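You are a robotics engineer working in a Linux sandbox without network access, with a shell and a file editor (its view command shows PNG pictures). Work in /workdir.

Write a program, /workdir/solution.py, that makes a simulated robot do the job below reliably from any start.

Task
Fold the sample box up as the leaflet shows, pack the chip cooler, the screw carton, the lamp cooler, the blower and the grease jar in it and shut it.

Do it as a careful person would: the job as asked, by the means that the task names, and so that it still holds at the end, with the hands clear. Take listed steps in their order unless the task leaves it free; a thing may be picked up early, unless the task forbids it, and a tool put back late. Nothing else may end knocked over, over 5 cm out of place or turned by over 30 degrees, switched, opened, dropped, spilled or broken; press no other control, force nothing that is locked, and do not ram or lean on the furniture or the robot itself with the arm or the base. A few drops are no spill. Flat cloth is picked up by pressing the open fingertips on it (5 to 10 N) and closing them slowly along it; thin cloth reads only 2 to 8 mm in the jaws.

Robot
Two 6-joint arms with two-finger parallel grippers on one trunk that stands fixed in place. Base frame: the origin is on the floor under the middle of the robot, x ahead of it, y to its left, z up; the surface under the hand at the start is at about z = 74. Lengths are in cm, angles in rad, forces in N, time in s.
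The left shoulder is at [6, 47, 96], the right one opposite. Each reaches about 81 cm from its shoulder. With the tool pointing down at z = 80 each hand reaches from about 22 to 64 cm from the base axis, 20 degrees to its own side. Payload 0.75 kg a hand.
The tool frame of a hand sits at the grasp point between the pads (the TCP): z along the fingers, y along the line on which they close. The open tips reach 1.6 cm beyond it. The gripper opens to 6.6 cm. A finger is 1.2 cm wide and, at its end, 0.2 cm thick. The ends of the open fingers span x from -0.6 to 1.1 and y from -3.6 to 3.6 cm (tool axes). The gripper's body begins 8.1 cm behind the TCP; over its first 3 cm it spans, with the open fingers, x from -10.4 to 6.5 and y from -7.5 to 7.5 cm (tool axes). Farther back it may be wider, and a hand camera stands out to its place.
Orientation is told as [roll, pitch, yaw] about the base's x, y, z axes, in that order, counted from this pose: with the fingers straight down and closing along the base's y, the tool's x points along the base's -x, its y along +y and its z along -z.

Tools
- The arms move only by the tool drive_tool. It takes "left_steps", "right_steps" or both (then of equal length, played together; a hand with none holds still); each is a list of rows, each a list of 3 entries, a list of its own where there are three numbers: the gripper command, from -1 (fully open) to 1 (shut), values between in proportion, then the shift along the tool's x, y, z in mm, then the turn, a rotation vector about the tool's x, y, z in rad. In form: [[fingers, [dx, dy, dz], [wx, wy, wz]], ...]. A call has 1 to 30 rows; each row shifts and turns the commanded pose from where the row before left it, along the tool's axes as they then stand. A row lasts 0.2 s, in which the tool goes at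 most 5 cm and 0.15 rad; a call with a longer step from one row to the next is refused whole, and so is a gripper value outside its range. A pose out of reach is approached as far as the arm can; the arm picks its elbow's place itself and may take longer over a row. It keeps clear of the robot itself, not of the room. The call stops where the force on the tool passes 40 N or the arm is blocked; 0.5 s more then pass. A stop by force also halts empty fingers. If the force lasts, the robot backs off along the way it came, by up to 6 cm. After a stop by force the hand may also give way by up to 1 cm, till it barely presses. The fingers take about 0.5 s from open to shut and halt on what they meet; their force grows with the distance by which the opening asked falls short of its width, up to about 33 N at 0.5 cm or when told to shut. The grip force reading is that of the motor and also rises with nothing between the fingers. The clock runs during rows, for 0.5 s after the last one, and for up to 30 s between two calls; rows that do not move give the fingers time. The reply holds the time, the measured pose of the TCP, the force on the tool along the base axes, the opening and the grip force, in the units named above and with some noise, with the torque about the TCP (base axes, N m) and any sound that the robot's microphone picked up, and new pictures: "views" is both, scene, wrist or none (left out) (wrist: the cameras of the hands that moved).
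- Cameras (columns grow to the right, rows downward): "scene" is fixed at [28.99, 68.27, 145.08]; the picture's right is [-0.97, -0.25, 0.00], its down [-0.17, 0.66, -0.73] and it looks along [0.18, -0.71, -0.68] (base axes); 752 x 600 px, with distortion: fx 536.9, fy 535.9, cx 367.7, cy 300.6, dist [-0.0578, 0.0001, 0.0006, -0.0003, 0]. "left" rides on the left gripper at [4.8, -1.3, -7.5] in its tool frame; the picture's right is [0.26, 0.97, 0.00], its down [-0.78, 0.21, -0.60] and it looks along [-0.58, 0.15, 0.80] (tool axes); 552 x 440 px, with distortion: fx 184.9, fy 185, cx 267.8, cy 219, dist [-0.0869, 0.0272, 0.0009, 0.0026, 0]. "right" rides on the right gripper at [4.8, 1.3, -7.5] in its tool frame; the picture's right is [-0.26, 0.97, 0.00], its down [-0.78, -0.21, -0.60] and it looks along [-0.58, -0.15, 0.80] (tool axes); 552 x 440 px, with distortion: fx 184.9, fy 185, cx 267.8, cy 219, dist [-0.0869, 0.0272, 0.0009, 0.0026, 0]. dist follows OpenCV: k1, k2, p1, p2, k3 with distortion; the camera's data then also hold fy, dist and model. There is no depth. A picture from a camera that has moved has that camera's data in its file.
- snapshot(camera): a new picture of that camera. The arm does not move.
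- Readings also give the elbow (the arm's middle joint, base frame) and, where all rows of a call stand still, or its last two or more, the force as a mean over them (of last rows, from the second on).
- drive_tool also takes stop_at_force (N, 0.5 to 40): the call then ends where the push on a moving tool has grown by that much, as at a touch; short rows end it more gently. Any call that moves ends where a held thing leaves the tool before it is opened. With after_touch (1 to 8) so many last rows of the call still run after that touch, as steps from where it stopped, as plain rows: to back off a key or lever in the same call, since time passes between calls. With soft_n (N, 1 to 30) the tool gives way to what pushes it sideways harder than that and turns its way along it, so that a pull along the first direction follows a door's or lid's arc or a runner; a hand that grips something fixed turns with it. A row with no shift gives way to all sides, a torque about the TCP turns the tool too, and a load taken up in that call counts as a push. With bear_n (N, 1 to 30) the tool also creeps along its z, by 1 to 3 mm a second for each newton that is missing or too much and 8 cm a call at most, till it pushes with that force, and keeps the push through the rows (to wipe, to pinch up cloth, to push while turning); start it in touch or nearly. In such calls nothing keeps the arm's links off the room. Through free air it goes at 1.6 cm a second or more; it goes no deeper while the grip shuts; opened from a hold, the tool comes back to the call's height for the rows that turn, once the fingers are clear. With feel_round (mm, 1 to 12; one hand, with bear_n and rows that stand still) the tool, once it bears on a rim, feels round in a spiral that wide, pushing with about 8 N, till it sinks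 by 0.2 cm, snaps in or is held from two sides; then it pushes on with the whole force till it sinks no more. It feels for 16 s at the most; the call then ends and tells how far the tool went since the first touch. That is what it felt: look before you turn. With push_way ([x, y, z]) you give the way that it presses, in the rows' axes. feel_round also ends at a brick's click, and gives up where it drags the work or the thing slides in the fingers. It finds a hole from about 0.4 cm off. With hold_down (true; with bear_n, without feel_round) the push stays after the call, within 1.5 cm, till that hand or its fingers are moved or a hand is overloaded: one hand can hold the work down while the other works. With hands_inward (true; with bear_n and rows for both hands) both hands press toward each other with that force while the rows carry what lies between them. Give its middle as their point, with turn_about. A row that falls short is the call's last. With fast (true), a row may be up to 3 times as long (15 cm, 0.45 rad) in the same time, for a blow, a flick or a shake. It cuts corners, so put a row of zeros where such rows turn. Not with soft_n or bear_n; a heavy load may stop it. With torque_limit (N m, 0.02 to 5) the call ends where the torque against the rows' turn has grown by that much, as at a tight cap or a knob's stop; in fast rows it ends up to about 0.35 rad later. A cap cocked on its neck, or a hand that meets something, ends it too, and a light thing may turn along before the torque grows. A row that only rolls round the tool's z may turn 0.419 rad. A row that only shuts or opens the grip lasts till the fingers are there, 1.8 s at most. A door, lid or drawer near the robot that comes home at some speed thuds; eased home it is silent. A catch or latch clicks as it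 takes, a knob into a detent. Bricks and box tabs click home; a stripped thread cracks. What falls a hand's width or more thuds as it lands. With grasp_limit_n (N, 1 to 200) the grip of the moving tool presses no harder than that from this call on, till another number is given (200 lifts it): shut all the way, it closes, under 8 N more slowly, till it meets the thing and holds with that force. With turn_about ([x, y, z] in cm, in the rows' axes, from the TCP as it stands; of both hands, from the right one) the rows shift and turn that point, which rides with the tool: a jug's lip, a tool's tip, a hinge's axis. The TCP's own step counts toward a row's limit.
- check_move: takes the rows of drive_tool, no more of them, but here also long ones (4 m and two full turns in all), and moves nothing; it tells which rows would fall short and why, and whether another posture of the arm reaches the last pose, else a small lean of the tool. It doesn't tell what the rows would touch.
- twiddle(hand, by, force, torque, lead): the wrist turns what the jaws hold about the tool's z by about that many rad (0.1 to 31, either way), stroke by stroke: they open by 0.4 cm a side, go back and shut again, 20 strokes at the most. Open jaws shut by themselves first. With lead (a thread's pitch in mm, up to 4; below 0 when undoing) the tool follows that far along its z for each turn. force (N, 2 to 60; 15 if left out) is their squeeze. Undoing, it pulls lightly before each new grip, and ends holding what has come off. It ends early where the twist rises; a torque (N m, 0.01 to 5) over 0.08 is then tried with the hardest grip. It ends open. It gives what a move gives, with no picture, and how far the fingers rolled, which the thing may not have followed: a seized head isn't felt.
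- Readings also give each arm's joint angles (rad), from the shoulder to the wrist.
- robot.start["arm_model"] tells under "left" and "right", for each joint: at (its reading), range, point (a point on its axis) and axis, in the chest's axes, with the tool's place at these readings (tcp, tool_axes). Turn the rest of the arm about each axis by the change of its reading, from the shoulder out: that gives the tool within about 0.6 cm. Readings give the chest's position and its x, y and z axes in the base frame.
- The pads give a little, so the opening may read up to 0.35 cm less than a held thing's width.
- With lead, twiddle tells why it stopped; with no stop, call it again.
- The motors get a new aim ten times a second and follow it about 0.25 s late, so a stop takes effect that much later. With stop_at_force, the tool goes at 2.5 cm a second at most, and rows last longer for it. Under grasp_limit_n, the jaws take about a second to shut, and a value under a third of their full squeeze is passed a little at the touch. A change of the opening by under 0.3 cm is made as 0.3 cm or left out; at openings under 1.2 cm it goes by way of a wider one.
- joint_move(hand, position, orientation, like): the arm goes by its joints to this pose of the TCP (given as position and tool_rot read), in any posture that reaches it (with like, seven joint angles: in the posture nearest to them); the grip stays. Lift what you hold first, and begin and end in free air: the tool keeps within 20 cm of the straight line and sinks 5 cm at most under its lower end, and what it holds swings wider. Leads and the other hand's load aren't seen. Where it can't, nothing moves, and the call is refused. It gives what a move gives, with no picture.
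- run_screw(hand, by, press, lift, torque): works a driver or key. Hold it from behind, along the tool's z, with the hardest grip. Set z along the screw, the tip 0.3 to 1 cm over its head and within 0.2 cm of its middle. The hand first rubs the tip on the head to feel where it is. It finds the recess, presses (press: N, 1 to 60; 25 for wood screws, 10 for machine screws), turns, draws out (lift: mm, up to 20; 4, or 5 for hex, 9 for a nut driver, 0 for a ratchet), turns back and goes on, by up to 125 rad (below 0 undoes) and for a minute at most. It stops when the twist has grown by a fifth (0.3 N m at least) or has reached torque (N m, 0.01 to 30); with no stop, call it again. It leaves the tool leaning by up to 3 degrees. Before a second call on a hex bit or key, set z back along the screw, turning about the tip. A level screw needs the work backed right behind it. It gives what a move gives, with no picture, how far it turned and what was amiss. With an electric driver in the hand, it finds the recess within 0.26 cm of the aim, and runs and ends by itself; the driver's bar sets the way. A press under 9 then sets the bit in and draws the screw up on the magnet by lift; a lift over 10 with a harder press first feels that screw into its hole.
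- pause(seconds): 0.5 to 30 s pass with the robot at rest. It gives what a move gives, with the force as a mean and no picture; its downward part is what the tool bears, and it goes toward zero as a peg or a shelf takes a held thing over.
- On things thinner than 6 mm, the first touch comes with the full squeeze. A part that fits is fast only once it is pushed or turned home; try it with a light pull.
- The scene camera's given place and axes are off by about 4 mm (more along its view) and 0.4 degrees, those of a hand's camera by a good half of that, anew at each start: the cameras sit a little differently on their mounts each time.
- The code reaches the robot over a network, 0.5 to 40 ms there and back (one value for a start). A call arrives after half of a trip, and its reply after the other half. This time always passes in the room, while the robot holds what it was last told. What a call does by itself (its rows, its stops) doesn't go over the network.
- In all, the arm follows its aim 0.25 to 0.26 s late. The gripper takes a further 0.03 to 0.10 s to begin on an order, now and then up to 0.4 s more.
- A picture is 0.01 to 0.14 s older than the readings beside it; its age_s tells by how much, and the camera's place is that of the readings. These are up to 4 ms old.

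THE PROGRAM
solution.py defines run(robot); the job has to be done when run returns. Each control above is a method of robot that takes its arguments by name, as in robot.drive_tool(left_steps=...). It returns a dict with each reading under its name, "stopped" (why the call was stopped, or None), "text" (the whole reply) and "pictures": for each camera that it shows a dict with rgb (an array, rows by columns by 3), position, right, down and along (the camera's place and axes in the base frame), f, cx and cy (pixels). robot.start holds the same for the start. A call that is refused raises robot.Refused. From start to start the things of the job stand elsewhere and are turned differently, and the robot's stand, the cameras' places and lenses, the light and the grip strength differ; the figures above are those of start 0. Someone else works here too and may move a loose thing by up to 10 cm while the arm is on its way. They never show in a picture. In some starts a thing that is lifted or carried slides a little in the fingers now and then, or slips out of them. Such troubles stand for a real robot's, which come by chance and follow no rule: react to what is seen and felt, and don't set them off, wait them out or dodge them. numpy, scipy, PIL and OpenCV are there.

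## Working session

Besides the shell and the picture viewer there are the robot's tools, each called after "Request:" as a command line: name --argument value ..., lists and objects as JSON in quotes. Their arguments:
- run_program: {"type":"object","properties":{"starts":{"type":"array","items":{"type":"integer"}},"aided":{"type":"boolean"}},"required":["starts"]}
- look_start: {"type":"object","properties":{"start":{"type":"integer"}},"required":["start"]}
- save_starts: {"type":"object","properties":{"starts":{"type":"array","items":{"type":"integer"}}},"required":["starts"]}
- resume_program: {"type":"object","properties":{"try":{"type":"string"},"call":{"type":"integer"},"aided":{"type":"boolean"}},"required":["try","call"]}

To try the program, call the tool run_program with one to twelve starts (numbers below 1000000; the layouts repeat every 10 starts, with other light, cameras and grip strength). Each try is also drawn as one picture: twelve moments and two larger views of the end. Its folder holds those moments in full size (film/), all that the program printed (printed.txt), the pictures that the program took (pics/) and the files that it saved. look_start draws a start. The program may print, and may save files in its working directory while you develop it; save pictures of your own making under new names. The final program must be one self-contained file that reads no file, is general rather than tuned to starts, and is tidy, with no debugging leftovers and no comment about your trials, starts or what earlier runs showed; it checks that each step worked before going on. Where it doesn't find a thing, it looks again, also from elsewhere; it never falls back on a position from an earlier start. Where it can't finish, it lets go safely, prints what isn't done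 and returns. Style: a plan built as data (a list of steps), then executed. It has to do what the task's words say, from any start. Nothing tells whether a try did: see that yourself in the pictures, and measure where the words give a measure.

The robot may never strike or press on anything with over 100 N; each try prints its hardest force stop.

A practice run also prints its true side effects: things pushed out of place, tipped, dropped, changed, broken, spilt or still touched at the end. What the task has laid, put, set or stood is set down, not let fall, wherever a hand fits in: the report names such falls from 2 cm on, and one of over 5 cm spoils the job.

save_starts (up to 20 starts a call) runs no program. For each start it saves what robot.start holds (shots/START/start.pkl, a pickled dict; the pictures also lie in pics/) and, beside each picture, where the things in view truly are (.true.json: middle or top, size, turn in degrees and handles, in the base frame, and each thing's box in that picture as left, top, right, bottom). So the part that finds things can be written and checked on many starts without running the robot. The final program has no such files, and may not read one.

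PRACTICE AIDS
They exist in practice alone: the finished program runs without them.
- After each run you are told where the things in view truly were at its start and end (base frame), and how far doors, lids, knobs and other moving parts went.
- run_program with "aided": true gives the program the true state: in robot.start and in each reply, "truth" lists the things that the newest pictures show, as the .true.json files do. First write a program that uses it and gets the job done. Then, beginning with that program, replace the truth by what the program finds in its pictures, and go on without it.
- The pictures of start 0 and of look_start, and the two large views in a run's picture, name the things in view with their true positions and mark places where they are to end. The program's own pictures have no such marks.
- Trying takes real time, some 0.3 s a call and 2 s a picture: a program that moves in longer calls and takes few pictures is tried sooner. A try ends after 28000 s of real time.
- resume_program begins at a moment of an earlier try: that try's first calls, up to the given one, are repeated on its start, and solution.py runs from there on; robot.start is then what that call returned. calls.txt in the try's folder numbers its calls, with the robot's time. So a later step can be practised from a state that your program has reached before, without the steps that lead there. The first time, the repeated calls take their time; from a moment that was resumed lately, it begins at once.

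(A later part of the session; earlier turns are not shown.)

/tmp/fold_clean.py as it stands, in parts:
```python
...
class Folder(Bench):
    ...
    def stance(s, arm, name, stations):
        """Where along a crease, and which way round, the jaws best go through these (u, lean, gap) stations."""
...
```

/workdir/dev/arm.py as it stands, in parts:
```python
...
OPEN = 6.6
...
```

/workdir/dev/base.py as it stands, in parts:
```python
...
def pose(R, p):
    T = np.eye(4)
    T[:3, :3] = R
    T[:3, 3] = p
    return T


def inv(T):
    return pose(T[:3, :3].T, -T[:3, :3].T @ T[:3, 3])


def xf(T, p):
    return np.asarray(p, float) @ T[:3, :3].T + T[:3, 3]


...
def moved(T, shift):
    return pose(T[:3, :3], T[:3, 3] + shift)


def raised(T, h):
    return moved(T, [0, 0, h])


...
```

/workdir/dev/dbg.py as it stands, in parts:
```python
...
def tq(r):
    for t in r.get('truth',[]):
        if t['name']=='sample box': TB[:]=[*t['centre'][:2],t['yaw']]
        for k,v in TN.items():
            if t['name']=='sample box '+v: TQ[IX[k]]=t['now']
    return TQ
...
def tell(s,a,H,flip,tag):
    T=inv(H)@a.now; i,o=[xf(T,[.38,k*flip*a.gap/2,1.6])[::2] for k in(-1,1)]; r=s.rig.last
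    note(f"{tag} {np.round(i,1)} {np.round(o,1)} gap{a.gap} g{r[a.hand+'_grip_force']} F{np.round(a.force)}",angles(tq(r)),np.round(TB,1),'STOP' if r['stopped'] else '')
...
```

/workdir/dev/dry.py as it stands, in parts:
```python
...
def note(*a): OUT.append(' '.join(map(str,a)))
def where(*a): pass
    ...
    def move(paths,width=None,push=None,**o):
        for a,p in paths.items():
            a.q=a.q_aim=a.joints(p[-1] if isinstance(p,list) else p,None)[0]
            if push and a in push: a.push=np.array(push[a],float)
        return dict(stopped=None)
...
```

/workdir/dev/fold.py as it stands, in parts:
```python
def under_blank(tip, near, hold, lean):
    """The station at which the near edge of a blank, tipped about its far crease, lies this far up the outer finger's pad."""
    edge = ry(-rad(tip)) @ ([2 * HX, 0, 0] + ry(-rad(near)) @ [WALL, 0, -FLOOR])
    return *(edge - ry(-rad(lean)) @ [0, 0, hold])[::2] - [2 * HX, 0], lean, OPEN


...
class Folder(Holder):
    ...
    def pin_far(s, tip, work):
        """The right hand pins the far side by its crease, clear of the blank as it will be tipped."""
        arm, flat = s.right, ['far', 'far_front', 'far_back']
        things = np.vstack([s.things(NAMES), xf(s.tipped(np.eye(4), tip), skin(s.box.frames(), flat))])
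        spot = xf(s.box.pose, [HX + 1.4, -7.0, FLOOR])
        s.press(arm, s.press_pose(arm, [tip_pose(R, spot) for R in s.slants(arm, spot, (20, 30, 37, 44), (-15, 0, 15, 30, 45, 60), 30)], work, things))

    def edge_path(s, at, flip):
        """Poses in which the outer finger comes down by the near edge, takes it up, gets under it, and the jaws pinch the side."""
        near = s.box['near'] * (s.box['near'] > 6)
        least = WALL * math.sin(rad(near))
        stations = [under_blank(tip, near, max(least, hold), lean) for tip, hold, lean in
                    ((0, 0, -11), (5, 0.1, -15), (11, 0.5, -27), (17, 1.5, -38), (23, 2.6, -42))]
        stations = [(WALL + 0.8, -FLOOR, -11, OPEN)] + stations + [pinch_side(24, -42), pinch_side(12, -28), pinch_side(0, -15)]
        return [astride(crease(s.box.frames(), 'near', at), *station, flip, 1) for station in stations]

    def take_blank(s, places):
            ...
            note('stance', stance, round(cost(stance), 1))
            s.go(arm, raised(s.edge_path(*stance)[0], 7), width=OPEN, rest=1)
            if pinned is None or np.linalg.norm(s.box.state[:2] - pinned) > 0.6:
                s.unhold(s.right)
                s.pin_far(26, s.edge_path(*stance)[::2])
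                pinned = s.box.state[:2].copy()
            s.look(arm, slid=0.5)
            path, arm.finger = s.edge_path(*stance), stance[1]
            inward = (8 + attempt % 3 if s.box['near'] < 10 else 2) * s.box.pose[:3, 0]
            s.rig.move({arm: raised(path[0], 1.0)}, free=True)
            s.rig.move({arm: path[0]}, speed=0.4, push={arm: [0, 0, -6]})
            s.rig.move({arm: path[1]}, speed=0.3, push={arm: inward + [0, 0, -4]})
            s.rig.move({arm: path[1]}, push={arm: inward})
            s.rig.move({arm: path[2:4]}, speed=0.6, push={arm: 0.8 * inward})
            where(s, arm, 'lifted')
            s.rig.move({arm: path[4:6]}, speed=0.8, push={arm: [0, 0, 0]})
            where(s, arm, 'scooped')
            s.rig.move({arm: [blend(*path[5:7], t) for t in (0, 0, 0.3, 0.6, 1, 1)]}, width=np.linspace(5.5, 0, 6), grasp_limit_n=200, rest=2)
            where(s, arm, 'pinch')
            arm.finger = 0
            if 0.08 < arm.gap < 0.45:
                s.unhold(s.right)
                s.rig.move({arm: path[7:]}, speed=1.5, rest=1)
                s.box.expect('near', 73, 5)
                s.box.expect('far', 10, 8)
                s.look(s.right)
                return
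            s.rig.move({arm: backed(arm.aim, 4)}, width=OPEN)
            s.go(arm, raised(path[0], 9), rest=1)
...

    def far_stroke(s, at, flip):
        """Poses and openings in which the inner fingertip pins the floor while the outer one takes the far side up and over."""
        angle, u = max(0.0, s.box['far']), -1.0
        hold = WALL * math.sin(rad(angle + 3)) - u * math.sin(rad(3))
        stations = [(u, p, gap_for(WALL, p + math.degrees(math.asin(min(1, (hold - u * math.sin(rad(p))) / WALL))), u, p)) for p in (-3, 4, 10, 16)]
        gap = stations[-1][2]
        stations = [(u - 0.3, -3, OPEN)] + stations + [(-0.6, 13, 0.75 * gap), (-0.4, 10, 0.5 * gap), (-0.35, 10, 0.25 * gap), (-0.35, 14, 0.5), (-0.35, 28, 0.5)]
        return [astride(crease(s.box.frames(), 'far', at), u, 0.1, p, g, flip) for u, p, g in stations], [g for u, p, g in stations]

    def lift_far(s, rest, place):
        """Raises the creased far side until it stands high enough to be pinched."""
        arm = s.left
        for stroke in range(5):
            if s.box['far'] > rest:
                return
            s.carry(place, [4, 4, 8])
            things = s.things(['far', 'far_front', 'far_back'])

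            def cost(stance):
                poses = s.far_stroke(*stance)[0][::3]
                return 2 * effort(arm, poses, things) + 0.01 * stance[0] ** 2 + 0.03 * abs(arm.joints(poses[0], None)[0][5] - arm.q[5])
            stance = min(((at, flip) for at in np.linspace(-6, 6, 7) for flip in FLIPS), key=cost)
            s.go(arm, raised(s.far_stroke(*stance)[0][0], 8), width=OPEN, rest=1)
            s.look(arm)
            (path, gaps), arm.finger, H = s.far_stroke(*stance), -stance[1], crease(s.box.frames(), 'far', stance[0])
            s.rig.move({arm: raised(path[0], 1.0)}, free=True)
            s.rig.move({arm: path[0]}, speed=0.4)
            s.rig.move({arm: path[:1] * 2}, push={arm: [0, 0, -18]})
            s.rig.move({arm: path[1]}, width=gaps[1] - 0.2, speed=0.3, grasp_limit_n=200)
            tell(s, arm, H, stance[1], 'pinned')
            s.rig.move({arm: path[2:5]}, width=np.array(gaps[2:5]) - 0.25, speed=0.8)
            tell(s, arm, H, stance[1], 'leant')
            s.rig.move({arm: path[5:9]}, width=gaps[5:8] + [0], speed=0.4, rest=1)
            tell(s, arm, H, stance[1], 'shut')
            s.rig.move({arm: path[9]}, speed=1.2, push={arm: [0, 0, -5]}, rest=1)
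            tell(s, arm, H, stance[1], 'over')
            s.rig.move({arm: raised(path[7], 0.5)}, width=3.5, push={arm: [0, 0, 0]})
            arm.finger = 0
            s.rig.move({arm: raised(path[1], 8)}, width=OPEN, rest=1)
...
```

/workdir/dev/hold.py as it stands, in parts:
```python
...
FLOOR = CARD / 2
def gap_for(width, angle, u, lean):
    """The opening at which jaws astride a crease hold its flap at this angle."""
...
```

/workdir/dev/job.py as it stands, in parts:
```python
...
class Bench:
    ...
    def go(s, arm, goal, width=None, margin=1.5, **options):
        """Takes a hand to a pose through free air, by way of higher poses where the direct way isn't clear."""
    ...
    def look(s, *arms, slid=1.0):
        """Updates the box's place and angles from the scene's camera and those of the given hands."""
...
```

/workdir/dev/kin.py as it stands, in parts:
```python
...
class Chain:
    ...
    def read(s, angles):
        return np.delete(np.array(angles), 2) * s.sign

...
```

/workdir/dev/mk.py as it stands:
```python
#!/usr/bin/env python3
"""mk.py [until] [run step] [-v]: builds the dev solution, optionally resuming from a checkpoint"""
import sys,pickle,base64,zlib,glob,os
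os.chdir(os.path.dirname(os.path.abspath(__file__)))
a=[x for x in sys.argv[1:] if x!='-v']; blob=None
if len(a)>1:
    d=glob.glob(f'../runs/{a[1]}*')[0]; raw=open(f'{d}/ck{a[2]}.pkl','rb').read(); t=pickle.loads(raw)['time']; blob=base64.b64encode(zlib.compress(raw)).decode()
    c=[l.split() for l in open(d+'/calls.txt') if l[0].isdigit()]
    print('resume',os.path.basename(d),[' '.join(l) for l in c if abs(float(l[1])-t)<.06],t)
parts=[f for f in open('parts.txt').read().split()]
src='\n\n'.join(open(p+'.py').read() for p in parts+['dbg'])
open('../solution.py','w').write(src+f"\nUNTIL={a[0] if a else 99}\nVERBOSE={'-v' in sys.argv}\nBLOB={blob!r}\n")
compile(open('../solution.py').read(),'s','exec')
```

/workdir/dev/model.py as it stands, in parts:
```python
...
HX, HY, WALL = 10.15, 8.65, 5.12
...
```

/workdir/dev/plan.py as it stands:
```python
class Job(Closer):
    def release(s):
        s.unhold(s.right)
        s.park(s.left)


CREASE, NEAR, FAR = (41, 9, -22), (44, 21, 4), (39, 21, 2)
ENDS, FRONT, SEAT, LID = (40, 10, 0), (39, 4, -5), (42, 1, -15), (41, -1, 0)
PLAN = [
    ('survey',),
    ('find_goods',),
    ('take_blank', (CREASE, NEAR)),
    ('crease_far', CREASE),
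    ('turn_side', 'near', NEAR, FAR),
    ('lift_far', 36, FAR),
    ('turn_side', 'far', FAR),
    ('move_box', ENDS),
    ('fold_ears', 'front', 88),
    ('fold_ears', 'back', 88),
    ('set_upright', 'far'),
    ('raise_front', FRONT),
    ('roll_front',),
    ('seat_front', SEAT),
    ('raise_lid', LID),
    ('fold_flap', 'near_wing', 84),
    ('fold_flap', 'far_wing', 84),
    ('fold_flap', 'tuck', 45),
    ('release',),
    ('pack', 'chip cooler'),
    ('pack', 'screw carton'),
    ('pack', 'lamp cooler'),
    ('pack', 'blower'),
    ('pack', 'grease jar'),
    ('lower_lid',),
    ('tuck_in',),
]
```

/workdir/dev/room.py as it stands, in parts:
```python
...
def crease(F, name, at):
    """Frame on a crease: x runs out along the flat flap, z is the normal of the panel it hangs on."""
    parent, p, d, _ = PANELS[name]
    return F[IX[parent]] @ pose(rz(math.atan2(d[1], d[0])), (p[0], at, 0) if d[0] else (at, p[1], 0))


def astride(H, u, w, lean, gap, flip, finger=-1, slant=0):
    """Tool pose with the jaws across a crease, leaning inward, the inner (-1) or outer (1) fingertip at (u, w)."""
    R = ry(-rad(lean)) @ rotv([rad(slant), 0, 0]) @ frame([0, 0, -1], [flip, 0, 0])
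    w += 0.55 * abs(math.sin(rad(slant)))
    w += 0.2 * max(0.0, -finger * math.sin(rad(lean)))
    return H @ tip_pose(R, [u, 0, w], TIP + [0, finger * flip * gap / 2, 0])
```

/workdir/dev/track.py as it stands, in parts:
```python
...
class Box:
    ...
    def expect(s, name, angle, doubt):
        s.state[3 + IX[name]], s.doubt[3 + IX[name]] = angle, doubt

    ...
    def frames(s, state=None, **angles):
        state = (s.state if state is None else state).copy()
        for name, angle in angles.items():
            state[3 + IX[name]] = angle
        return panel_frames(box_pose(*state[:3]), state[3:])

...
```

```bash
cd /workdir/dev; cat > exp.py <<'EOF'
def fine(s,a,tag):
    q=tq(s.rig.last); H=crease(s.box.frames(),'near',0); T=inv(H)@a.now; o=xf(T,[.38,a.finger*a.gap/2,1.6]); oa=xf(inv(H)@a.aim,[.38,a.finger*a.gap/2,1.6])
    note(tag,f"n{q[1]:.1f} f{q[2]:.1f} out{np.round(o[::2],2)} err{np.round((o-oa)[::2],2)} F{np.round(a.force)} R{np.round(s.right.force)}",np.round(TB,1))
def exp(s,variants):
    arm=s.left; stance=(3,-1)
    s.go(arm, raised(s.edge_path(*stance)[0], 7), width=OPEN, rest=1)
    s.pin_far(26, s.edge_path(*stance)[::2])
    for kind,pre in variants:
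        note('--',kind,pre)
        s.box.expect('near',0,0); s.look(arm, slid=0.5)
        H=crease(s.box.frames(),'near',3); P=lambda *st: astride(H,*under_blank(*st),-1,1)
        arm.finger=-1; u=s.box.pose[:3,0]; inward=pre*u
        p0=astride(H,WALL+.8,-FLOOR,-11,OPEN,-1,1)
        s.rig.move({arm: raised(p0, 1.0)}, free=True)
        s.rig.move({arm: p0}, speed=0.4, push={arm: [0, 0, -6]})
        s.rig.move({arm: P(0,0,0,-11)}, speed=0.3, push={arm: inward + [0, 0, -4]}); fine(s,arm,'touch')
        s.rig.move({arm: P(0,0,0,-11)}, push={arm: inward})
        s.rig.move({arm: P(5,0,0.1,-15)}, speed=0.6, rest=1); fine(s,arm,'up5')
        if kind=='A':
            s.rig.move({arm: P(10,0,0.1,-20)}, speed=0.6, rest=1); fine(s,arm,'up10')
            s.rig.move({arm: P(5,0,0.1,-15)}, speed=0.6, rest=1); fine(s,arm,'dn5')
            s.rig.move({arm: P(1.5,0,0.1,-15)}, speed=0.4, rest=1); fine(s,arm,'dn1.5')
            s.rig.move({arm: P(1.5,0,0.1,-15)}, push={arm:[0,0,0]},rest=2); fine(s,arm,'rel')
        if kind=='B':
            for k in (1,2,3,4):
                s.rig.move({arm: arm.aim,s.right:s.right.aim}, push={arm:(pre+1.5*k)*u,s.right:-(2+k)*u+[0,0,-20-k]},rest=1); fine(s,arm,f'push{pre+1.5*k}')
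            s.rig.move({arm: arm.aim,s.right:s.right.aim}, push={arm:[0,0,0],s.right:[0,0,-20]},rest=1); fine(s,arm,'rel')
        s.rig.move({arm: moved(arm.aim,-1.5*u)},rest=1); fine(s,arm,'away')
        s.rig.move({arm: raised(p0,7)},rest=1)
    arm.finger=0
Job.exp=exp
PLAN[2]=('exp',[('A',8),('A',9),('B',8)])
EOF
cp parts.txt parts.main; echo "$(cat parts.main) exp" > parts.txt; ./mk.py 3 088_start7 2
```

```text
resume 088_start7 ['47 115.8 s drive_tool'] 115.8
```

Request:
resume_program --try "088_start7" --call 47 --aided true

```text
start 7: the program ran to its end; ended at 173 s after 49 calls; force stops 0; side effects: sample box right side is still touched; picture: runs/089_start7/film.png
truly, at the start (base frame, cm): sample box middle [47.7, 5.3, 74.1], turned -3.0 degrees; chip cooler middle [38.0, -20.7, 75.2], turned -107.0 degrees; sample box inside top [47.7, 5.5, 74.3], turned -3.0 degrees; screw carton middle [40.5, -32.7, 75.1], turned -101.0 degrees; lamp cooler middle [49.4, -21.7, 75.2], turned -74.0 degrees; blower middle [57.9, -20.9, 75.0], turned -125.0 degrees; grease jar middle [64.0, -30.4, 75.4], turned -112.0 degrees; sample box left side middle [35.0, 6.0, 74.1], turned to 0.0 degrees (shut 90.0, open 0.0); sample box left back ear middle [35.6, 17.2, 74.1], turned to 0.0 degrees (shut 90.0, open 0.0); sample box left front ear middle [34.4, -5.2, 74.1], turned to -0.0 degrees (shut 90.0, open 0.0); sample box back wall middle [48.3, 16.5, 74.1], turned to -0.0 degrees (shut 90.0, open 0.0); sample box front wall middle [47.1, -5.9, 74.1], turned to -0.0 degrees (shut 90.0, open 0.0); sample box left lid wing middle [37.3, 28.2, 74.1], turned to 0.0 degrees (shut 90.0, open 0.0); sample box wall top middle [46.9, -8.8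, 74.1], turned to -0.0 degrees (shut 90.0, open 0.0); sample box inner wall middle [46.8, -11.6, 74.1], turned to -0.0 degrees (shut 90.0, open 0.0); sample box lid middle [48.9, 27.2, 74.1], turned to 0.0 degrees (shut 90.0, open 0.0)
truly, at the end (base frame, cm): sample box middle [48.2, 5.6, 74.2], turned -6.0 degrees; chip cooler middle [38.0, -20.7, 75.2], turned -107.0 degrees; sample box inside top [48.2, 5.8, 74.3], turned -6.0 degrees; screw carton middle [40.5, -32.7, 75.1], turned -101.0 degrees; lamp cooler middle [49.4, -21.7, 75.2], turned -74.0 degrees; blower middle [57.9, -20.9, 75.0], turned -125.0 degrees; grease jar middle [64.0, -30.4, 75.4], turned -112.0 degrees; sample box right front ear middle [59.8, -6.8, 74.2], turned to 0.1 degrees (shut 90.0, open 0.0); sample box right side middle [60.9, 4.4, 74.1], turned to -0.0 degrees (shut 90.0, open 0.0); sample box left side middle [35.5, 6.8, 74.2], turned to 0.9 degrees (shut 90.0, open 0.0); sample box front wall middle [47.1, -5.6, 74.2], turned to 0.6 degrees (shut 90.0, open 0.0); sample box left back ear middle [36.6, 18.0, 74.2], turned to -0.0 degrees (shut 90.0, open 0.0); sample box wall top middle [46.8, -8.4, 74.2], turned to -0.0 degrees (shut 90.0, open 0.0); sample box inner wall middle [46.6, -11.3, 74.2], turned to -0.0 degrees (shut 90.0, open 0.0); sample box left front ear middle [34.5, -4.4, 74.2], turned to -0.1 degrees (shut 90.0, open 0.0); sample box back wall middle [49.3, 16.8, 74.2], turned to -0.0 degrees (shut 90.0, open 0.0)
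truly, parts that move: sample box left side turns from 90 (shut) to 0 (open) degrees: 0 at the start, 0 to 2.8 on the way, 0.9 at the end; sample box left back ear turns from 90 (shut) to 0 (open) degrees: 0 at the start, 0 to 0 on the way, -0 at the end; sample box left front ear turns from 90 (shut) to 0 (open) degrees: -0 at the start, -0.1 to -0 on the way, -0.1 at the end; sample box back wall turns from 90 (shut) to 0 (open) degrees: -0 at the start, -0 to 2.7 on the way, -0 at the end; sample box front wall turns from 90 (shut) to 0 (open) degrees: -0 at the start, -0 to 1.6 on the way, 0.6 at the end; sample box left lid wing turns from 90 (shut) to 0 (open) degrees: 0 at the start, 0 to 0 on the way, 0 at the end; sample box wall top turns from 90 (shut) to 0 (open) degrees: -0 at the start, -0 to -0 on the way, -0 at the end; sample box inner wall turns from 90 (shut) to 0 (open) degrees: -0 at the start, -0 to -0 on the way, -0 at the end
```

```bash
cd /workdir/dev; W=130 ./n | grep -v 'look#'
```

```text
/workdir/runs/089_start7
116 == 2 exp [('A', 8), ('A', 9), ('B', 8)]
121 press right 6.6 tilt 37 gap 1.5
130 held r tip[11.6 -6.9 0.4] err[0. 0.1 -0.] gap0.0 g25.6 F[-6. -5. 20.] [47.7 5.3 -3.] 
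130 -- A 8
135 touch n-0.0 f-0.0 out[5.11 -0.03] err[-0.01 0.07] F[-18. 15. 7.] R[5. 3. 18.] [47.7 5.3 -3.]
137 up5 n0.7 f3.8 out[4.89 1.66] err[-0.12 -0.37] F[2. -13. -7.] R[4. 2. 17.] [47.8 5.4 -4.]
139 up10 n2.7 f8.2 out[4.65 3.82] err[-0.07 -0.43] F[-0. -8. -6.] R[5. 4. 18.] [47.9 5.4 -4.]
140 dn5 n2.7 f3.6 out[4.88 1.82] err[-0.13 -0.21] F[-20. 19. 4.] R[4. 3. 18.] [47.8 5.4 -4.]
142 dn1.5 n2.7 f0.5 out[4.91 0.44] err[-0.18 -0.04] F[-8. -0. 6.] R[4. 3. 19.] [47.9 5.4 -4.]
143 rel n2.1 f0.2 out[4.95 0.3] err[-0.14 -0.18] F[1. -3. 4.] R[2. 2. 18.] [47.9 5.4 -4.]
144 away n1.2 f-0.0 out[6.39 0.4] err[-0.2 -0.08] F[8. -13. -7.] R[2. 1. 19.] [47.9 5.4 -4.]
145 -- A 9
149 touch n1.2 f-0.0 out[5.09 -0.03] err[-0.03 0.07] F[-20. 17. 10.] R[5. 3. 17.] [47.9 5.4 -4.]
152 up5 n1.2 f3.6 out[4.86 1.55] err[-0.14 -0.48] F[-1. -8. -7.] R[6. 1. 18.] [48. 5.5 -4.]
153 up10 n2.6 f9.1 out[4.56 4.] err[-0.16 -0.25] F[-0. -11. -5.] R[4. 2. 18.] [48.1 5.4 -4.]
155 dn5 n2.8 f5.2 out[4.71 2.05] err[-0.3 0.02] F[-17. 15. 4.] R[3. 2. 18.] [48. 5.4 -4.]
156 dn1.5 n2.8 f1.9 out[4.77 0.63] err[-0.32 0.15] F[-7. 1. 5.] R[4. 2. 18.] [48.1 5.5 -5.]
158 rel n2.4 f1.6 out[4.79 0.46] err[-0.29 -0.02] F[-1. 0. 4.] R[2. 0. 19.] [48.1 5.5 -5.]
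159 away n1.2 f-0.0 out[6.34 0.5] err[-0.25 0.02] F[8. -13. -6.] R[3. 1. 19.] [48.1 5.5 -5.]
160 -- B 8
164 touch n1.0 f-0.0 out[5.11 -0.03] err[-0.01 0.08] F[-19. 17. 8.] R[4. 3. 18.] [48.1 5.5 -5.]
166 up5 n0.9 f4.2 out[4.88 1.76] err[-0.13 -0.28] F[2. -12. -7.] R[4. 2. 18.] [48.2 5.6 -6.]
167 push9.5 n0.9 f4.1 out[4.87 1.74] err[-0.14 -0.29] F[0. -11. -7.] R[14. 4. 20.] [48.2 5.6 -6.]
168 push11.0 n0.9 f4.2 out[4.86 1.77] err[-0.15 -0.26] F[-7. -2. -8.] R[17. 7. 20.] [48.2 5.6 -6.]
169 push12.5 n0.9 f4.3 out[4.84 1.81] err[-0.17 -0.22] F[-7. -3. -8.] R[12. 4. 22.] [48.2 5.6 -6.]
170 push14.0 n0.9 f4.3 out[4.84 1.84] err[-0.17 -0.19] F[-8. -2. -7.] R[6. -3. 23.] [48.2 5.6 -6.]
171 rel n0.9 f-0.0 out[5.09 2.14] err[0.08 0.11] F[5. -8. -7.] R[-6. -6. 20.] [48.2 5.6 -6.]
172 away n0.9 f-0.0 out[6.73 2.16] err[0.22 0.13] F[8. -12. -6.] R[-6. -5. 21.] [48.2 5.6 -6.]
```

```bash
cd /workdir/dev; cp parts.main parts.txt; python3 - <<'EOF'
s=open('fold.py').read()
s=s.replace("((0, 0, -11), (5, 0.1, -15), (11, 0.5, -27), (17, 1.5, -38), (23, 2.6, -42))]","((0, 0, -8), (5, 0.1, -17), (11, 0.3, -20), (14, 1.3, -22), (23, 2.6, -42))]")
s=s.replace("[(WALL + 0.8, -FLOOR, -11, OPEN)]","[(WALL + 0.8, -FLOOR, -8, OPEN)]")
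a=s.index("            inward = (8 + attempt % 3"); b=s.index("            where(s, arm, 'scooped')")
s=s[:a]+"""            inward, down = s.box.pose[:3, 0] * (1 if s.box['near'] < 6 else 0.2), np.array([0, 0, -1.0])
            s.rig.move({arm: raised(path[0], 1.0)}, free=True)
            s.rig.move({arm: path[0]}, speed=0.4, push={arm: 9 * down})
            s.rig.move({arm: path[1]}, speed=0.3, push={arm: 8.5 * inward + 7 * down})
            s.rig.move({arm: path[1]}, push={arm: 8.5 * inward})
            s.rig.move({arm: path[2:4]}, speed=0.6)
            where(s, arm, 'lifted')
            s.rig.move({arm: path[4], s.right: s.right.aim}, speed=0.3, push={arm: 9 * inward, s.right: 24 * down - 5 * inward}, rest=1)
            where(s, arm, 'wedged')
            s.rig.move({arm: path[5], s.right: s.right.aim}, speed=0.8, push={arm: [0, 0, 0], s.right: 20 * down})
"""+s[b:]
a=s.index("    def far_stroke"); b=s.index("    def lift_far")
s=s[:a]+'''    def far_stroke(s, at, flip):
        """Poses and openings in which the inner fingertip pins the floor while the outer pad takes the far side up and over."""
        gap = gap_for(WALL, max(0.0, s.box['far']), -0.7, -3)
        stations = [(-0.9, -3, OPEN), (-0.7, -3, gap)] + [(-0.5, -3, share * gap) for share in (0.85, 0.6, 0.3)] + [(-0.35, 0, 0.5), (-0.35, 30, 0.5)]
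        return [astride(crease(s.box.frames(), 'far', at), u, 0.1, p, g, flip) for u, p, g in stations], [g for u, p, g in stations]

'''+s[b:]
a=s.index("            s.rig.move({arm: path[2:5]}, width=np.array(gaps[2:5])"); b=s.index("            arm.finger = 0\n            s.rig.move({arm: raised(path[1], 8)}")
s=s[:a]+"""            s.rig.move({arm: path[2:4]}, width=gaps[2:4], speed=0.2)
            tell(s, arm, H, stance[1], 'half')
            s.rig.move({arm: path[4:6]}, width=[gaps[4], 0], speed=0.3, rest=1)
            tell(s, arm, H, stance[1], 'shut')
            s.rig.move({arm: path[6]}, speed=1.2, push={arm: [0, 0, -5]}, rest=1)
            tell(s, arm, H, stance[1], 'over')
            s.rig.move({arm: raised(path[3], 0.5)}, width=4, push={arm: [0, 0, 0]})
"""+s[b:]
s=s.replace("s.far_stroke(*stance)[0][::3]","s.far_stroke(*stance)[0][::3]").replace("width=gaps[1] - 0.2, speed=0.3","width=gaps[1], speed=0.3")
open('fold.py','w').write(s)
p=open('plan.py').read().replace("('lift_far', 36, FAR)","('lift_far', 44, FAR)"); open('plan.py','w').write(p)
EOF
./mk.py 7
```

```text
(no output)
```

Request:
run_program --starts '[5,7,8,6]' --aided true

```text
start 5: the program ran to its end; ended at 219 s after 136 calls; force stops 0; side effects: none; picture: runs/090_start5/film.png
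truly, at the start (base frame, cm): sample box middle [44.3, 5.5, 74.1], turned -1.0 degrees; chip cooler middle [40.8, -25.3, 75.2], turned -91.0 degrees; sample box inside top [44.3, 5.7, 74.3], turned -1.0 degrees; screw carton middle [49.3, -33.8, 75.1], turned -88.0 degrees; lamp cooler middle [49.5, -19.9, 75.2], turned -71.0 degrees; blower middle [60.0, -19.5, 75.0], turned -92.0 degrees; grease jar middle [48.3, -26.9, 75.4], turned -87.0 degrees; sample box left side middle [31.6, 5.6, 74.1], turned to 0.0 degrees (shut 90.0, open 0.0); sample box left front ear middle [31.5, -5.6, 74.1], turned to -0.0 degrees (shut 90.0, open 0.0); sample box left back ear middle [31.8, 16.8, 74.1], turned to 0.0 degrees (shut 90.0, open 0.0); sample box inner wall middle [44.1, -11.5, 74.1], turned to -0.0 degrees (shut 90.0, open 0.0); sample box front wall middle [44.2, -5.7, 74.1], turned to -0.0 degrees (shut 90.0, open 0.0); sample box back wall middle [44.5, 16.7, 74.1], turned to -0.0 degrees (shut 90.0, open 0.0); sample box wall top middle [44.2, -8.6, 74.1], turned to -0.0 degrees (shut 90.0, open 0.0); sample box right side middle [57.0, 5.3, 74.1], turned to 0.0 degrees (shut 90.0, open 0.0); sample box left lid wing middle [32.9, 27.9, 74.1], turned to 0.0 degrees (shut 90.0, open 0.0)
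truly, at the end (base frame, cm): sample box middle [38.1, 21.1, 74.2], turned 3.0 degrees; chip cooler middle [40.8, -25.3, 75.2], turned -91.0 degrees; sample box inside top [38.1, 21.3, 74.3], turned 3.0 degrees; screw carton middle [49.3, -33.8, 75.1], turned -88.0 degrees; lamp cooler middle [49.5, -19.9, 75.2], turned -71.0 degrees; blower middle [60.0, -19.5, 75.0], turned -92.0 degrees; grease jar middle [48.3, -26.9, 75.4], turned -87.0 degrees; sample box right side middle [49.1, 21.7, 76.6], turned to 72.1 degrees (shut 90.0, open 0.0); sample box right front ear middle [49.7, 10.5, 76.6], turned to -1.1 degrees (shut 90.0, open 0.0); sample box right back ear middle [48.5, 32.9, 76.6], turned to -1.2 degrees (shut 90.0, open 0.0); sample box front wall middle [38.7, 9.9, 74.2], turned to 0.4 degrees (shut 90.0, open 0.0); sample box wall top middle [38.9, 7.0, 74.2], turned to 0.1 degrees (shut 90.0, open 0.0); sample box back wall middle [37.6, 32.3, 74.2], turned to -0.0 degrees (shut 90.0, open 0.0); sample box inner wall middle [39.0, 4.2, 74.2], turned to 0.0 degrees (shut 90.0, open 0.0); sample box left side middle [27.2, 20.6, 76.6], turned to 70.8 degrees (shut 90.0, open 0.0); sample box left front ear middle [27.7, 9.3, 76.5], turned to -1.0 degrees (shut 90.0, open 0.0)
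truly, parts that move: sample box left side turns from 90 (shut) to 0 (open) degrees: 0 at the start, 0 to 137.9 on the way, 70.8 at the end; sample box left front ear turns from 90 (shut) to 0 (open) degrees: -0 at the start, -3.9 to -0 on the way, -1 at the end; sample box left back ear turns from 90 (shut) to 0 (open) degrees: 0 at the start, -3.3 to 0 on the way, -1 at the end; sample box inner wall turns from 90 (shut) to 0 (open) degrees: -0 at the start, -0 to -0 on the way, 0 at the end; sample box front wall turns from 90 (shut) to 0 (open) degrees: -0 at the start, -0 to 3.2 on the way, 0.4 at the end; sample box back wall turns from 90 (shut) to 0 (open) degrees: -0 at the start, -1.7 to 8 on the way, -0 at the end; sample box wall top turns from 90 (shut) to 0 (open) degrees: -0 at the start, -0 to 0.1 on the way, 0.1 at the end; sample box right side turns from 90 (shut) to 0 (open) degrees: 0 at the start, 0 to 137.8 on the way, 72.1 at the end

start 7: the program ran to its end; ended at 233 s after 133 calls; force stops 0; side effects: none; picture: runs/090_start7/film.png
truly, at the start (base frame, cm): sample box middle [47.7, 5.3, 74.1], turned -3.0 degrees; chip cooler middle [38.0, -20.7, 75.2], turned -107.0 degrees; sample box inside top [47.7, 5.5, 74.3], turned -3.0 degrees; screw carton middle [40.5, -32.7, 75.1], turned -101.0 degrees; lamp cooler middle [49.4, -21.7, 75.2], turned -74.0 degrees; blower middle [57.9, -20.9, 75.0], turned -125.0 degrees; grease jar middle [64.0, -30.4, 75.4], turned -112.0 degrees; sample box left side middle [35.0, 6.0, 74.1], turned to 0.0 degrees (shut 90.0, open 0.0); sample box left back ear middle [35.6, 17.2, 74.1], turned to 0.0 degrees (shut 90.0, open 0.0); sample box left front ear middle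 [34.4, -5.2, 74.1], turned to -0.0 degrees (shut 90.0, open 0.0); sample box back wall middle [48.3, 16.5, 74.1], turned to -0.0 degrees (shut 90.0, open 0.0); sample box front wall middle [47.1, -5.9, 74.1], turned to -0.0 degrees (shut 90.0, open 0.0); sample box left lid wing middle [37.3, 28.2, 74.1], turned to 0.0 degrees (shut 90.0, open 0.0); sample box wall top middle [46.9, -8.8, 74.1], turned to -0.0 degrees (shut 90.0, open 0.0); sample box inner wall middle [46.8, -11.6, 74.1], turned to -0.0 degrees (shut 90.0, open 0.0); sample box lid middle [48.9, 27.2, 74.1], turned to 0.0 degrees (shut 90.0, open 0.0)
truly, at the end (base frame, cm): sample box middle [37.8, 21.5, 74.2], turned 3.0 degrees; chip cooler middle [38.0, -20.7, 75.2], turned -107.0 degrees; sample box inside top [37.8, 21.6, 74.3], turned 3.0 degrees; screw carton middle [40.5, -32.7, 75.1], turned -101.0 degrees; lamp cooler middle [49.4, -21.7, 75.2], turned -74.0 degrees; blower middle [57.9, -20.9, 75.0], turned -125.0 degrees; grease jar middle [64.0, -30.4, 75.4], turned -112.0 degrees; sample box right side middle [48.8, 22.1, 76.6], turned to 69.9 degrees (shut 90.0, open 0.0); sample box right front ear middle [49.5, 10.9, 76.5], turned to -1.4 degrees (shut 90.0, open 0.0); sample box right back ear middle [48.2, 33.3, 76.5], turned to -1.4 degrees (shut 90.0, open 0.0); sample box front wall middle [38.5, 10.3, 74.2], turned to 0.0 degrees (shut 90.0, open 0.0); sample box wall top middle [38.6, 7.4, 74.2], turned to 0.0 degrees (shut 90.0, open 0.0); sample box back wall middle [37.1, 32.7, 74.2], turned to -0.0 degrees (shut 90.0, open 0.0); sample box inner wall middle [38.8, 4.6, 74.2], turned to 0.0 degrees (shut 90.0, open 0.0); sample box left side middle [26.8, 20.8, 76.6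], turned to 70.9 degrees (shut 90.0, open 0.0); sample box left front ear middle [27.5, 9.6, 76.5], turned to -1.2 degrees (shut 90.0, open 0.0)
truly, parts that move: sample box left side turns from 90 (shut) to 0 (open) degrees: 0 at the start, 0 to 138.4 on the way, 70.9 at the end; sample box left back ear turns from 90 (shut) to 0 (open) degrees: 0 at the start, -3.8 to 0 on the way, -0.9 at the end; sample box left front ear turns from 90 (shut) to 0 (open) degrees: -0 at the start, -4.4 to -0 on the way, -1.2 at the end; sample box back wall turns from 90 (shut) to 0 (open) degrees: -0 at the start, -1.8 to 7.7 on the way, -0 at the end; sample box front wall turns from 90 (shut) to 0 (open) degrees: -0 at the start, -0 to 3.6 on the way, 0 at the end; sample box left lid wing turns from 90 (shut) to 0 (open) degrees: 0 at the start, 0 to 0 on the way, -0 at the end; sample box wall top turns from 90 (shut) to 0 (open) degrees: -0 at the start, -0 to 0.1 on the way, 0 at the end; sample box inner wall turns from 90 (shut) to 0 (open) degrees: -0 at the start, -0 to -0 on the way, 0 at the end

start 8: the program ran to its end; ended at 224 s after 130 calls; force stops 0; side effects: none; picture: runs/090_start8/film.png
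truly, at the start (base frame, cm): sample box middle [43.1, 4.1, 74.1], turned -23.0 degrees; chip cooler middle [35.2, -19.4, 75.2], turned -79.0 degrees; sample box inside top [43.1, 4.2, 74.3], turned -23.0 degrees; screw carton middle [37.5, -32.5, 75.1], turned -84.0 degrees; lamp cooler middle [45.8, -23.9, 75.2], turned -129.0 degrees; blower middle [62.5, -19.5, 75.0], turned -63.0 degrees; grease jar middle [51.0, -33.5, 75.4], turned -76.0 degrees; sample box front wall middle [38.7, -6.3, 74.1], turned to -0.0 degrees (shut 90.0, open 0.0); sample box left side middle [31.4, 9.0, 74.1], turned to 0.0 degrees (shut 90.0, open 0.0); sample box left front ear middle [27.0, -1.3, 74.1], turned to -0.0 degrees (shut 90.0, open 0.0); sample box wall top middle [37.6, -8.9, 74.1], turned to -0.0 degrees (shut 90.0, open 0.0); sample box inner wall middle [36.5, -11.5, 74.1], turned to -0.0 degrees (shut 90.0, open 0.0); sample box back wall middle [47.5, 14.4, 74.1], turned to -0.0 degrees (shut 90.0, open 0.0); sample box left back ear middle [35.7, 19.3, 74.1], turned to 0.0 degrees (shut 90.0, open 0.0); sample box right side middle [54.8, -0.9, 74.1], turned to 0.0 degrees (shut 90.0, open 0.0); sample box right front ear middle [50.4, -11.2, 74.1], turned to -0.0 degrees (shut 90.0, open 0.0)
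truly, at the end (base frame, cm): sample box middle [38.8, 20.7, 74.2], turned 3.0 degrees; chip cooler middle [35.2, -19.4, 75.2], turned -79.0 degrees; sample box inside top [38.8, 20.8, 74.3], turned 3.0 degrees; screw carton middle [37.5, -32.5, 75.1], turned -84.0 degrees; lamp cooler middle [45.8, -23.9, 75.2], turned -129.0 degrees; blower middle [62.5, -19.5, 75.0], turned -63.0 degrees; grease jar middle [51.0, -33.5, 75.4], turned -76.0 degrees; sample box right side middle [49.8, 21.2, 76.6], turned to 72.5 degrees (shut 90.0, open 0.0); sample box right front ear middle [50.3, 9.9, 76.6], turned to -1.1 degrees (shut 90.0, open 0.0); sample box right back ear middle [49.3, 32.3, 76.6], turned to -1.1 degrees (shut 90.0, open 0.0); sample box front wall middle [39.4, 9.5, 74.2], turned to 0.2 degrees (shut 90.0, open 0.0); sample box wall top middle [39.5, 6.6, 74.2], turned to 0.0 degrees (shut 90.0, open 0.0); sample box back wall middle [38.3, 31.9, 74.1], turned to -0.0 degrees (shut 90.0, open 0.0); sample box inner wall middle [39.6, 3.7, 74.2], turned to -0.0 degrees (shut 90.0, open 0.0); sample box left side middle [27.9, 20.2, 76.6], turned to 70.9 degrees (shut 90.0, open 0.0); sample box left front ear middle [28.3, 8.9, 76.5], turned to -1.0 degrees (shut 90.0, open 0.0)
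truly, parts that move: sample box front wall turns from 90 (shut) to 0 (open) degrees: -0 at the start, -0 to 3.5 on the way, 0.2 at the end; sample box left side turns from 90 (shut) to 0 (open) degrees: 0 at the start, 0 to 138.4 on the way, 70.9 at the end; sample box left front ear turns from 90 (shut) to 0 (open) degrees: -0 at the start, -4.4 to -0 on the way, -1 at the end; sample box wall top turns from 90 (shut) to 0 (open) degrees: -0 at the start, -0 to -0 on the way, 0 at the end; sample box inner wall turns from 90 (shut) to 0 (open) degrees: -0 at the start, -0 to -0 on the way, -0 at the end; sample box back wall turns from 90 (shut) to 0 (open) degrees: -0 at the start, -1.4 to 9.1 on the way, -0 at the end; sample box left back ear turns from 90 (shut) to 0 (open) degrees: 0 at the start, -4 to 0 on the way, -1 at the end; sample box right side turns from 90 (shut) to 0 (open) degrees: 0 at the start, 0 to 138.8 on the way, 72.5 at the end

start 6: the program ran to its end; ended at 304 s after 179 calls; force stops 0; side effects: none; picture: runs/090_start6/film.png
truly, at the start (base frame, cm): sample box middle [46.0, 6.7, 74.1], turned -11.0 degrees; chip cooler middle [38.1, -25.0, 75.2], turned -96.0 degrees; sample box inside top [46.1, 6.9, 74.3], turned -11.0 degrees; screw carton middle [50.5, -34.7, 75.1], turned -117.0 degrees; lamp cooler middle [48.2, -24.3, 75.2], turned -84.0 degrees; blower middle [61.3, -17.0, 75.0], turned -97.0 degrees; grease jar middle [57.6, -36.2, 75.4], turned -120.0 degrees; sample box left side middle [33.6, 9.2, 74.1], turned to 0.0 degrees (shut 90.0, open 0.0); sample box left front ear middle [31.4, -1.8, 74.1], turned to -0.0 degrees (shut 90.0, open 0.0); sample box front wall middle [43.8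, -4.3, 74.1], turned to -0.0 degrees (shut 90.0, open 0.0); sample box wall top middle [43.3, -7.1, 74.1], turned to -0.0 degrees (shut 90.0, open 0.0); sample box inner wall middle [42.7, -9.9, 74.1], turned to -0.0 degrees (shut 90.0, open 0.0); sample box left back ear middle [35.8, 20.2, 74.1], turned to 0.0 degrees (shut 90.0, open 0.0); sample box back wall middle [48.3, 17.7, 74.1], turned to -0.0 degrees (shut 90.0, open 0.0); sample box right side middle [58.5, 4.2, 74.1], turned to 0.0 degrees (shut 90.0, open 0.0); sample box right front ear middle [56.3, -6.8, 74.1], turned to -0.0 degrees (shut 90.0, open 0.0)
truly, at the end (base frame, cm): sample box middle [36.6, 21.1, 74.2], turned 3.0 degrees; chip cooler middle [38.1, -25.0, 75.2], turned -96.0 degrees; sample box inside top [36.6, 21.2, 74.3], turned 3.0 degrees; screw carton middle [50.5, -34.7, 75.1], turned -117.0 degrees; lamp cooler middle [48.2, -24.3, 75.2], turned -84.0 degrees; blower middle [61.3, -17.0, 75.0], turned -97.0 degrees; grease jar middle [57.6, -36.2, 75.4], turned -120.0 degrees; sample box right side middle [47.2, 21.7, 76.7], turned to 79.3 degrees (shut 90.0, open 0.0); sample box right front ear middle [47.9, 10.4, 76.6], turned to -1.0 degrees (shut 90.0, open 0.0); sample box front wall middle [37.3, 9.8, 74.2], turned to 0.8 degrees (shut 90.0, open 0.0); sample box right back ear middle [46.6, 32.8, 76.7], turned to -1.1 degrees (shut 90.0, open 0.0); sample box wall top middle [37.5, 7.0, 74.2], turned to 0.1 degrees (shut 90.0, open 0.0); sample box back wall middle [36.0, 32.3, 74.2], turned to -0.1 degrees (shut 90.0, open 0.0); sample box inner wall middle [37.6, 4.1, 74.3], turned to 0.0 degrees (shut 90.0, open 0.0); sample box left side middle [25.6, 20.4,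 76.6], turned to 70.3 degrees (shut 90.0, open 0.0); sample box left front ear middle [26.2, 9.2, 76.5], turned to -1.0 degrees (shut 90.0, open 0.0)
truly, parts that move: sample box left side turns from 90 (shut) to 0 (open) degrees: 0 at the start, 0 to 137.8 on the way, 70.3 at the end; sample box left front ear turns from 90 (shut) to 0 (open) degrees: -0 at the start, -4 to -0 on the way, -1 at the end; sample box front wall turns from 90 (shut) to 0 (open) degrees: -0 at the start, -0 to 3.5 on the way, 0.8 at the end; sample box wall top turns from 90 (shut) to 0 (open) degrees: -0 at the start, -0 to 0.2 on the way, 0.1 at the end; sample box inner wall turns from 90 (shut) to 0 (open) degrees: -0 at the start, -0 to -0 on the way, 0 at the end; sample box left back ear turns from 90 (shut) to 0 (open) degrees: 0 at the start, -3.3 to 0 on the way, -1 at the end; sample box back wall turns from 90 (shut) to 0 (open) degrees: -0 at the start, -1.8 to 7.1 on the way, -0.1 at the end; sample box right side turns from 90 (shut) to 0 (open) degrees: 0 at the start, 0 to 139.5 on the way, 79.3 at the end
```

```bash
cd /workdir/dev; ./sm 090; for s in 5 7 8 6; do W=150 ./n 090_start$s | grep -E 'lifted|wedged|scooped|pinch|half|shut|over|took|STOP' | sed 's/ l tip.*err/ /; s/gap6.[0-9]* g[0-9.]* //; s/o[0-9]*\/[0-9.]* //' ; done
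```

```text
090_start5 2:47 3:25 4:13 5:16 6:15 
090_start6 2:49 3:24 4:16 5:32 6:79 
090_start7 2:48 3:24 4:13 5:18 6:15 
090_start8 2:49 3:25 4:14 5:17 6:15 
124 lifted [-0.1 0.3 -0.4] F[-4. -8. -6.] n3 f9 F1 K3 [44.5 5.5 -1.] 
125 wedged [-0.7 0.3 -0.6] F[-9. -4. -5.] n5 f9 F2 K3 [44.5 5.5 -1.] 
127 scooped [0. 0.1 -0.1] F[6. -11. -7.] n10 [44.4 5.5 -1.] 
129 pinch [-0.1 -0. -0.] gap0.0 g18.3 F[5. -12. -8.] n10 [44.4 5.5 -1.] 
141 lifted [-0. 0. -0.1] F[7. -13. -8.] n16 f10 F2 K3 [44.5 5.4 -1.] 
142 wedged [-0.2 0.1 -0.2] F[5. -14. -6.] n19 f11 F2 K3 [44.6 5.4 -1.] 
144 scooped [-0.3 -0.1 -0.2] F[5. -13. -8.] n22 f20 F3 K5 [44.9 5.4 -1.] 
146 pinch [0.5 0.1 0.] gap0.22 g25.4 F[12. -16. -3.] n20 f26 F3 K6 [45.4 5.4 -1.] 
181 over [-0.1 0. 0.1] gap0.26 g24.9 F[-15. 6. 7.] n138 f24 nF-4 fF1 nB-3 [44.2 20.5 0.] 
197 half [0. 0.4] [3.5 0.3] gap3.51 g7.8 F[23. -7. 10.] n71 f33 fF1 fW1 [38.2 21.4 3.] 
199 shut [-0.7 0.3] [-0.5 0.3] gap0.22 g24.7 F[6. -3. 18.] n71 f86 fF1 fW1 [38. 21.4 3.] 
201 over [-0.4 0.2] [-0.2 0.3] gap0.22 g24.6 F[6. -5. -1.] n71 f117 fF1 fW1 [38.5 21.3 3.] 
210 took [-0.6 0.2 -0.3] gap0.78 g22.3 F[-11. 6. 10.] n71 f69 fW1 [36.4 21.5 1.] 
214 over [0.2 0.1 0.2] gap0.3 g25.0 F[3. -0. 7.] n71 f138 fF-3 fB-4 fW1 [38. 21.1 3.] 
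135 lifted [0. 0.5 -0.2] F[-1. -8. -6.] n3 f10 F2 K3 [48. 5.4 -4.] 
137 wedged [-0.6 0.4 -0.6] F[-11. -3. -4.] n4 f9 F2 K3 [48. 5.4 -4.] 
138 scooped [-0.1 0. -0.1] F[7. -12. -7.] n8 [47.9 5.4 -4.] 
141 pinch [0. -0. -0.] gap0.0 g25.1 F[7. -12. -7.] n8 [47.8 5.4 -4.] 
153 lifted [-0. 0.1 -0.3] F[7. -15. -8.] n14 f9 F2 K3 [48. 5.4 -4.] 
154 wedged [-0.3 0.1 -0.3] F[2. -8. -7.] n17 f11 F2 K3 [48. 5.4 -4.] 
156 scooped [-0.2 -0.1 -0.3] F[4. -14. -6.] n19 f20 F3 K5 [48.4 5.4 -4.] 
159 pinch [0.5 0.1 -0.1] gap0.2 g31.8 F[16. -19. -6.] n20 f25 F4 K6 [48.8 5.3 -4.] 
193 over [0. 0.1 0.2] gap0.23 g31.6 F[-18. 8. 6.] n138 f24 nF-4 fF1 nB-4 F1 K-1 [44.5 20.5 1.] 
210 half [-0.1 0.5] [3.4 0.4] gap3.48 g5.5 F[22. -8. 11.] n71 f35 nF-1 fF1 fW1 [37.9 21.5 3.] 
212 shut [-0.5 0.2] [-0.3 0.2] gap0.2 g32.3 F[12. -6. 13.] n71 f89 nF-1 fW1 [38. 21.5 3.] 
214 over [-0.5 0.2] [-0.3 0.3] gap0.25 g32.4 F[4. -7. 1.] n71 f113 nF-1 fW1 [38.1 21.5 3.] 
223 took [-0.4 0.1 -0.4] gap0.8 g22.0 F[-1. 1. 10.] n71 f67 nF-1 fW1 [36.3 21.7 2.] 
227 over [0.1 0.1 0.3] gap0.4 g9.0 F[2. -1. 6.] n71 f135 nF-1 fW1 [37.6 21.5 3.] 
125 lifted [0.2 0.2 -0.1] F[0. -2. -7.] n3 f10 F2 K3 [43.2 4. -23.] 
127 wedged [-0.4 0.3 -0.4] F[-6. 0. -4.] n4 f10 F2 K3 [43.3 4. -23.] 
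128 scooped [0.1 0. 0.] F[6. -9. -6.] n10 [43.2 4.1 -23.] 
131 pinch [0.1 -0. 0.1] gap0.0 g22.7 F[6. -8. -7.] n10 [43.2 4.1 -23.] 
143 lifted [0.1 0. -0.] F[6. -11. -7.] n15 f8 F2 K2 [43.3 4.1 -23.] 
144 wedged [-0.2 0. -0.2] F[3. -8. -6.] n23 f8 F2 K2 [43.3 4.1 -23.] 
146 scooped [-0.2 -0.1 -0.2] F[5. -10. -7.] n23 f18 F3 K5 [43.7 3.9 -23.] 
149 pinch [0.3 0. -0.] gap0.22 g28.8 F[13. -20. -7.] n20 f25 F4 K6 [44. 3.7 -23.] 
186 over [-0.1 -0. 0.] gap0.25 g28.7 F[-16. 8. 6.] n138 f24 nF-4 fF1 nB-4 [44.6 20.7 2.] 
202 half [0.1 0.5] [3.6 0.4] gap3.49 g8.7 F[22. -5. 11.] n72 f33 fW1 [38.8 20.9 3.] 
204 shut [-0.6 0.2] [-0.4 0.2] gap0.22 g29.1 F[-3. 2. 14.] n71 f88 fW1 [38.7 20.9 3.] 
206 over [-0.4 0.3] [-0.2 0.4] gap0.27 g28.9 F[4. -5. 2.] n71 f113 fW1 [38.9 20.8 3.] 
215 took [0. 0. 0.] gap0.92 g27.7 F[-0. 2. 11.] n71 f62 fW1 [36.7 21.1 0.] 
218 over [0.3 -0.3 0.5] gap0.25 g29.0 F[-2. 1. 12.] n71 f139 fF-5 fB-5 fW1 [38.9 20.5 3.] 
125 lifted [-0.1 0.4 -0.3] F[-2. -8. -4.] n3 f9 F1 K3 [46.3 6.7 -12.] 
126 wedged [-0.6 0.4 -0.7] F[-11. 2. -4.] n9 f8 F2 K2 [46.3 6.7 -12.] 
128 scooped [0. -0. 0.1] F[7. -11. -6.] n12 [46.2 6.8 -12.] 
131 pinch [0.1 -0. 0.1] gap0.0 g18.6 F[6. -10. -6.] n12 [46.2 6.8 -12.] 
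143 lifted [-0.1 0.1 -0.2] F[8. -10. -6.] n20 f9 F2 K3 [46.3 6.7 -12.] 
145 wedged [-0.1 0.2 -0.2] F[4. -5. -8.] n20 f12 F2 K4 [46.4 6.7 -12.] 
146 scooped [-0.2 0. -0.3] F[6. -9. -6.] n24 f20 F3 K5 [46.8 6.6 -12.] 
149 pinch [0.4 0.2 0.1] gap0.22 g24.8 F[15. -16. -5.] n20 f26 F4 K6 [47.1 6.6 -12.] 
185 over [-0.1 0.1 0.1] gap0.28 g24.9 F[-16. 7. 6.] n138 f24 nF-4 fF1 nB-3 K-1 [44.1 20.6 1.] 
203 half [-0.1 0.4] [3.4 0.3] gap3.53 g8.1 F[21. -8. 10.] n71 f32 fF1 fW1 [38.4 21.2 4.] 
205 shut [-0.2 1.5] [1. 1.5] gap1.24 g22.3 F[3. 1. 27.] n71 f68 fF1 fW1 [38.4 21.2 4.] 
207 over [-0.3 0.7] [0.1 1.] gap0.47 g3.9 F[5. -4. 2.] n71 f112 fF1 fW1 [39.3 20.9 5.] 
218 half [-0.4 0.1] [2.4 -0.] gap2.73 g0.4 F[16. -8. 11.] n71 f65 fF1 fW1 [38.4 20.9 4.] 
220 shut [0.1 0.1] [0.3 0.1] gap0.22 g25.8 F[20. -9. 7.] n71 f91 fW1 [37.8 21. 4.] 
222 over [-0.3 0.2] [-0. 0.3] gap0.25 g25.2 F[9. -6. -3.] n71 f114 fW1 [37.5 20.9 4.] 
241 took [-0.5 -0. 0.1] gap0.31 g25.1 F[0. 2. 13.] n71 f73 fW1 [35.3 21. 2.] 
262 took [-0.2 -0. 0.] gap0.34 g24.8 F[-12. 6. 8.] n71 f66 fW1 [37.3 20.8 2.] 
265 over [0.2 0. 0.4] gap0.28 g24.8 F[5. -4. 5.] n70 f138 fF-4 fB-4 fW1 [38.3 20.8 3.] 
277 took [-0. 0.1 -0.1] gap0.25 g25.4 F[-4. 2. 8.] n70 f84 fW1 [37.2 21. 1.] 
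281 over [0.2 0.1 0.3] gap0.28 g24.8 F[4. -3. 5.] n70 f139 fF-5 fB-5 fW1 [37.4 20.9 3.] 
294 took [-0.1 0.1 -0.2] gap0.22 g25.1 F[-4. 2. 6.] n70 f87 fB-1 fW1 [36.4 21.1 2.] 
297 over [0.3 -0. 0.4] gap0.34 g24.8 F[4. -1. 11.] n70 f140 fF-10 fB-10 fW1 [36.5 20.9 4.] 
```

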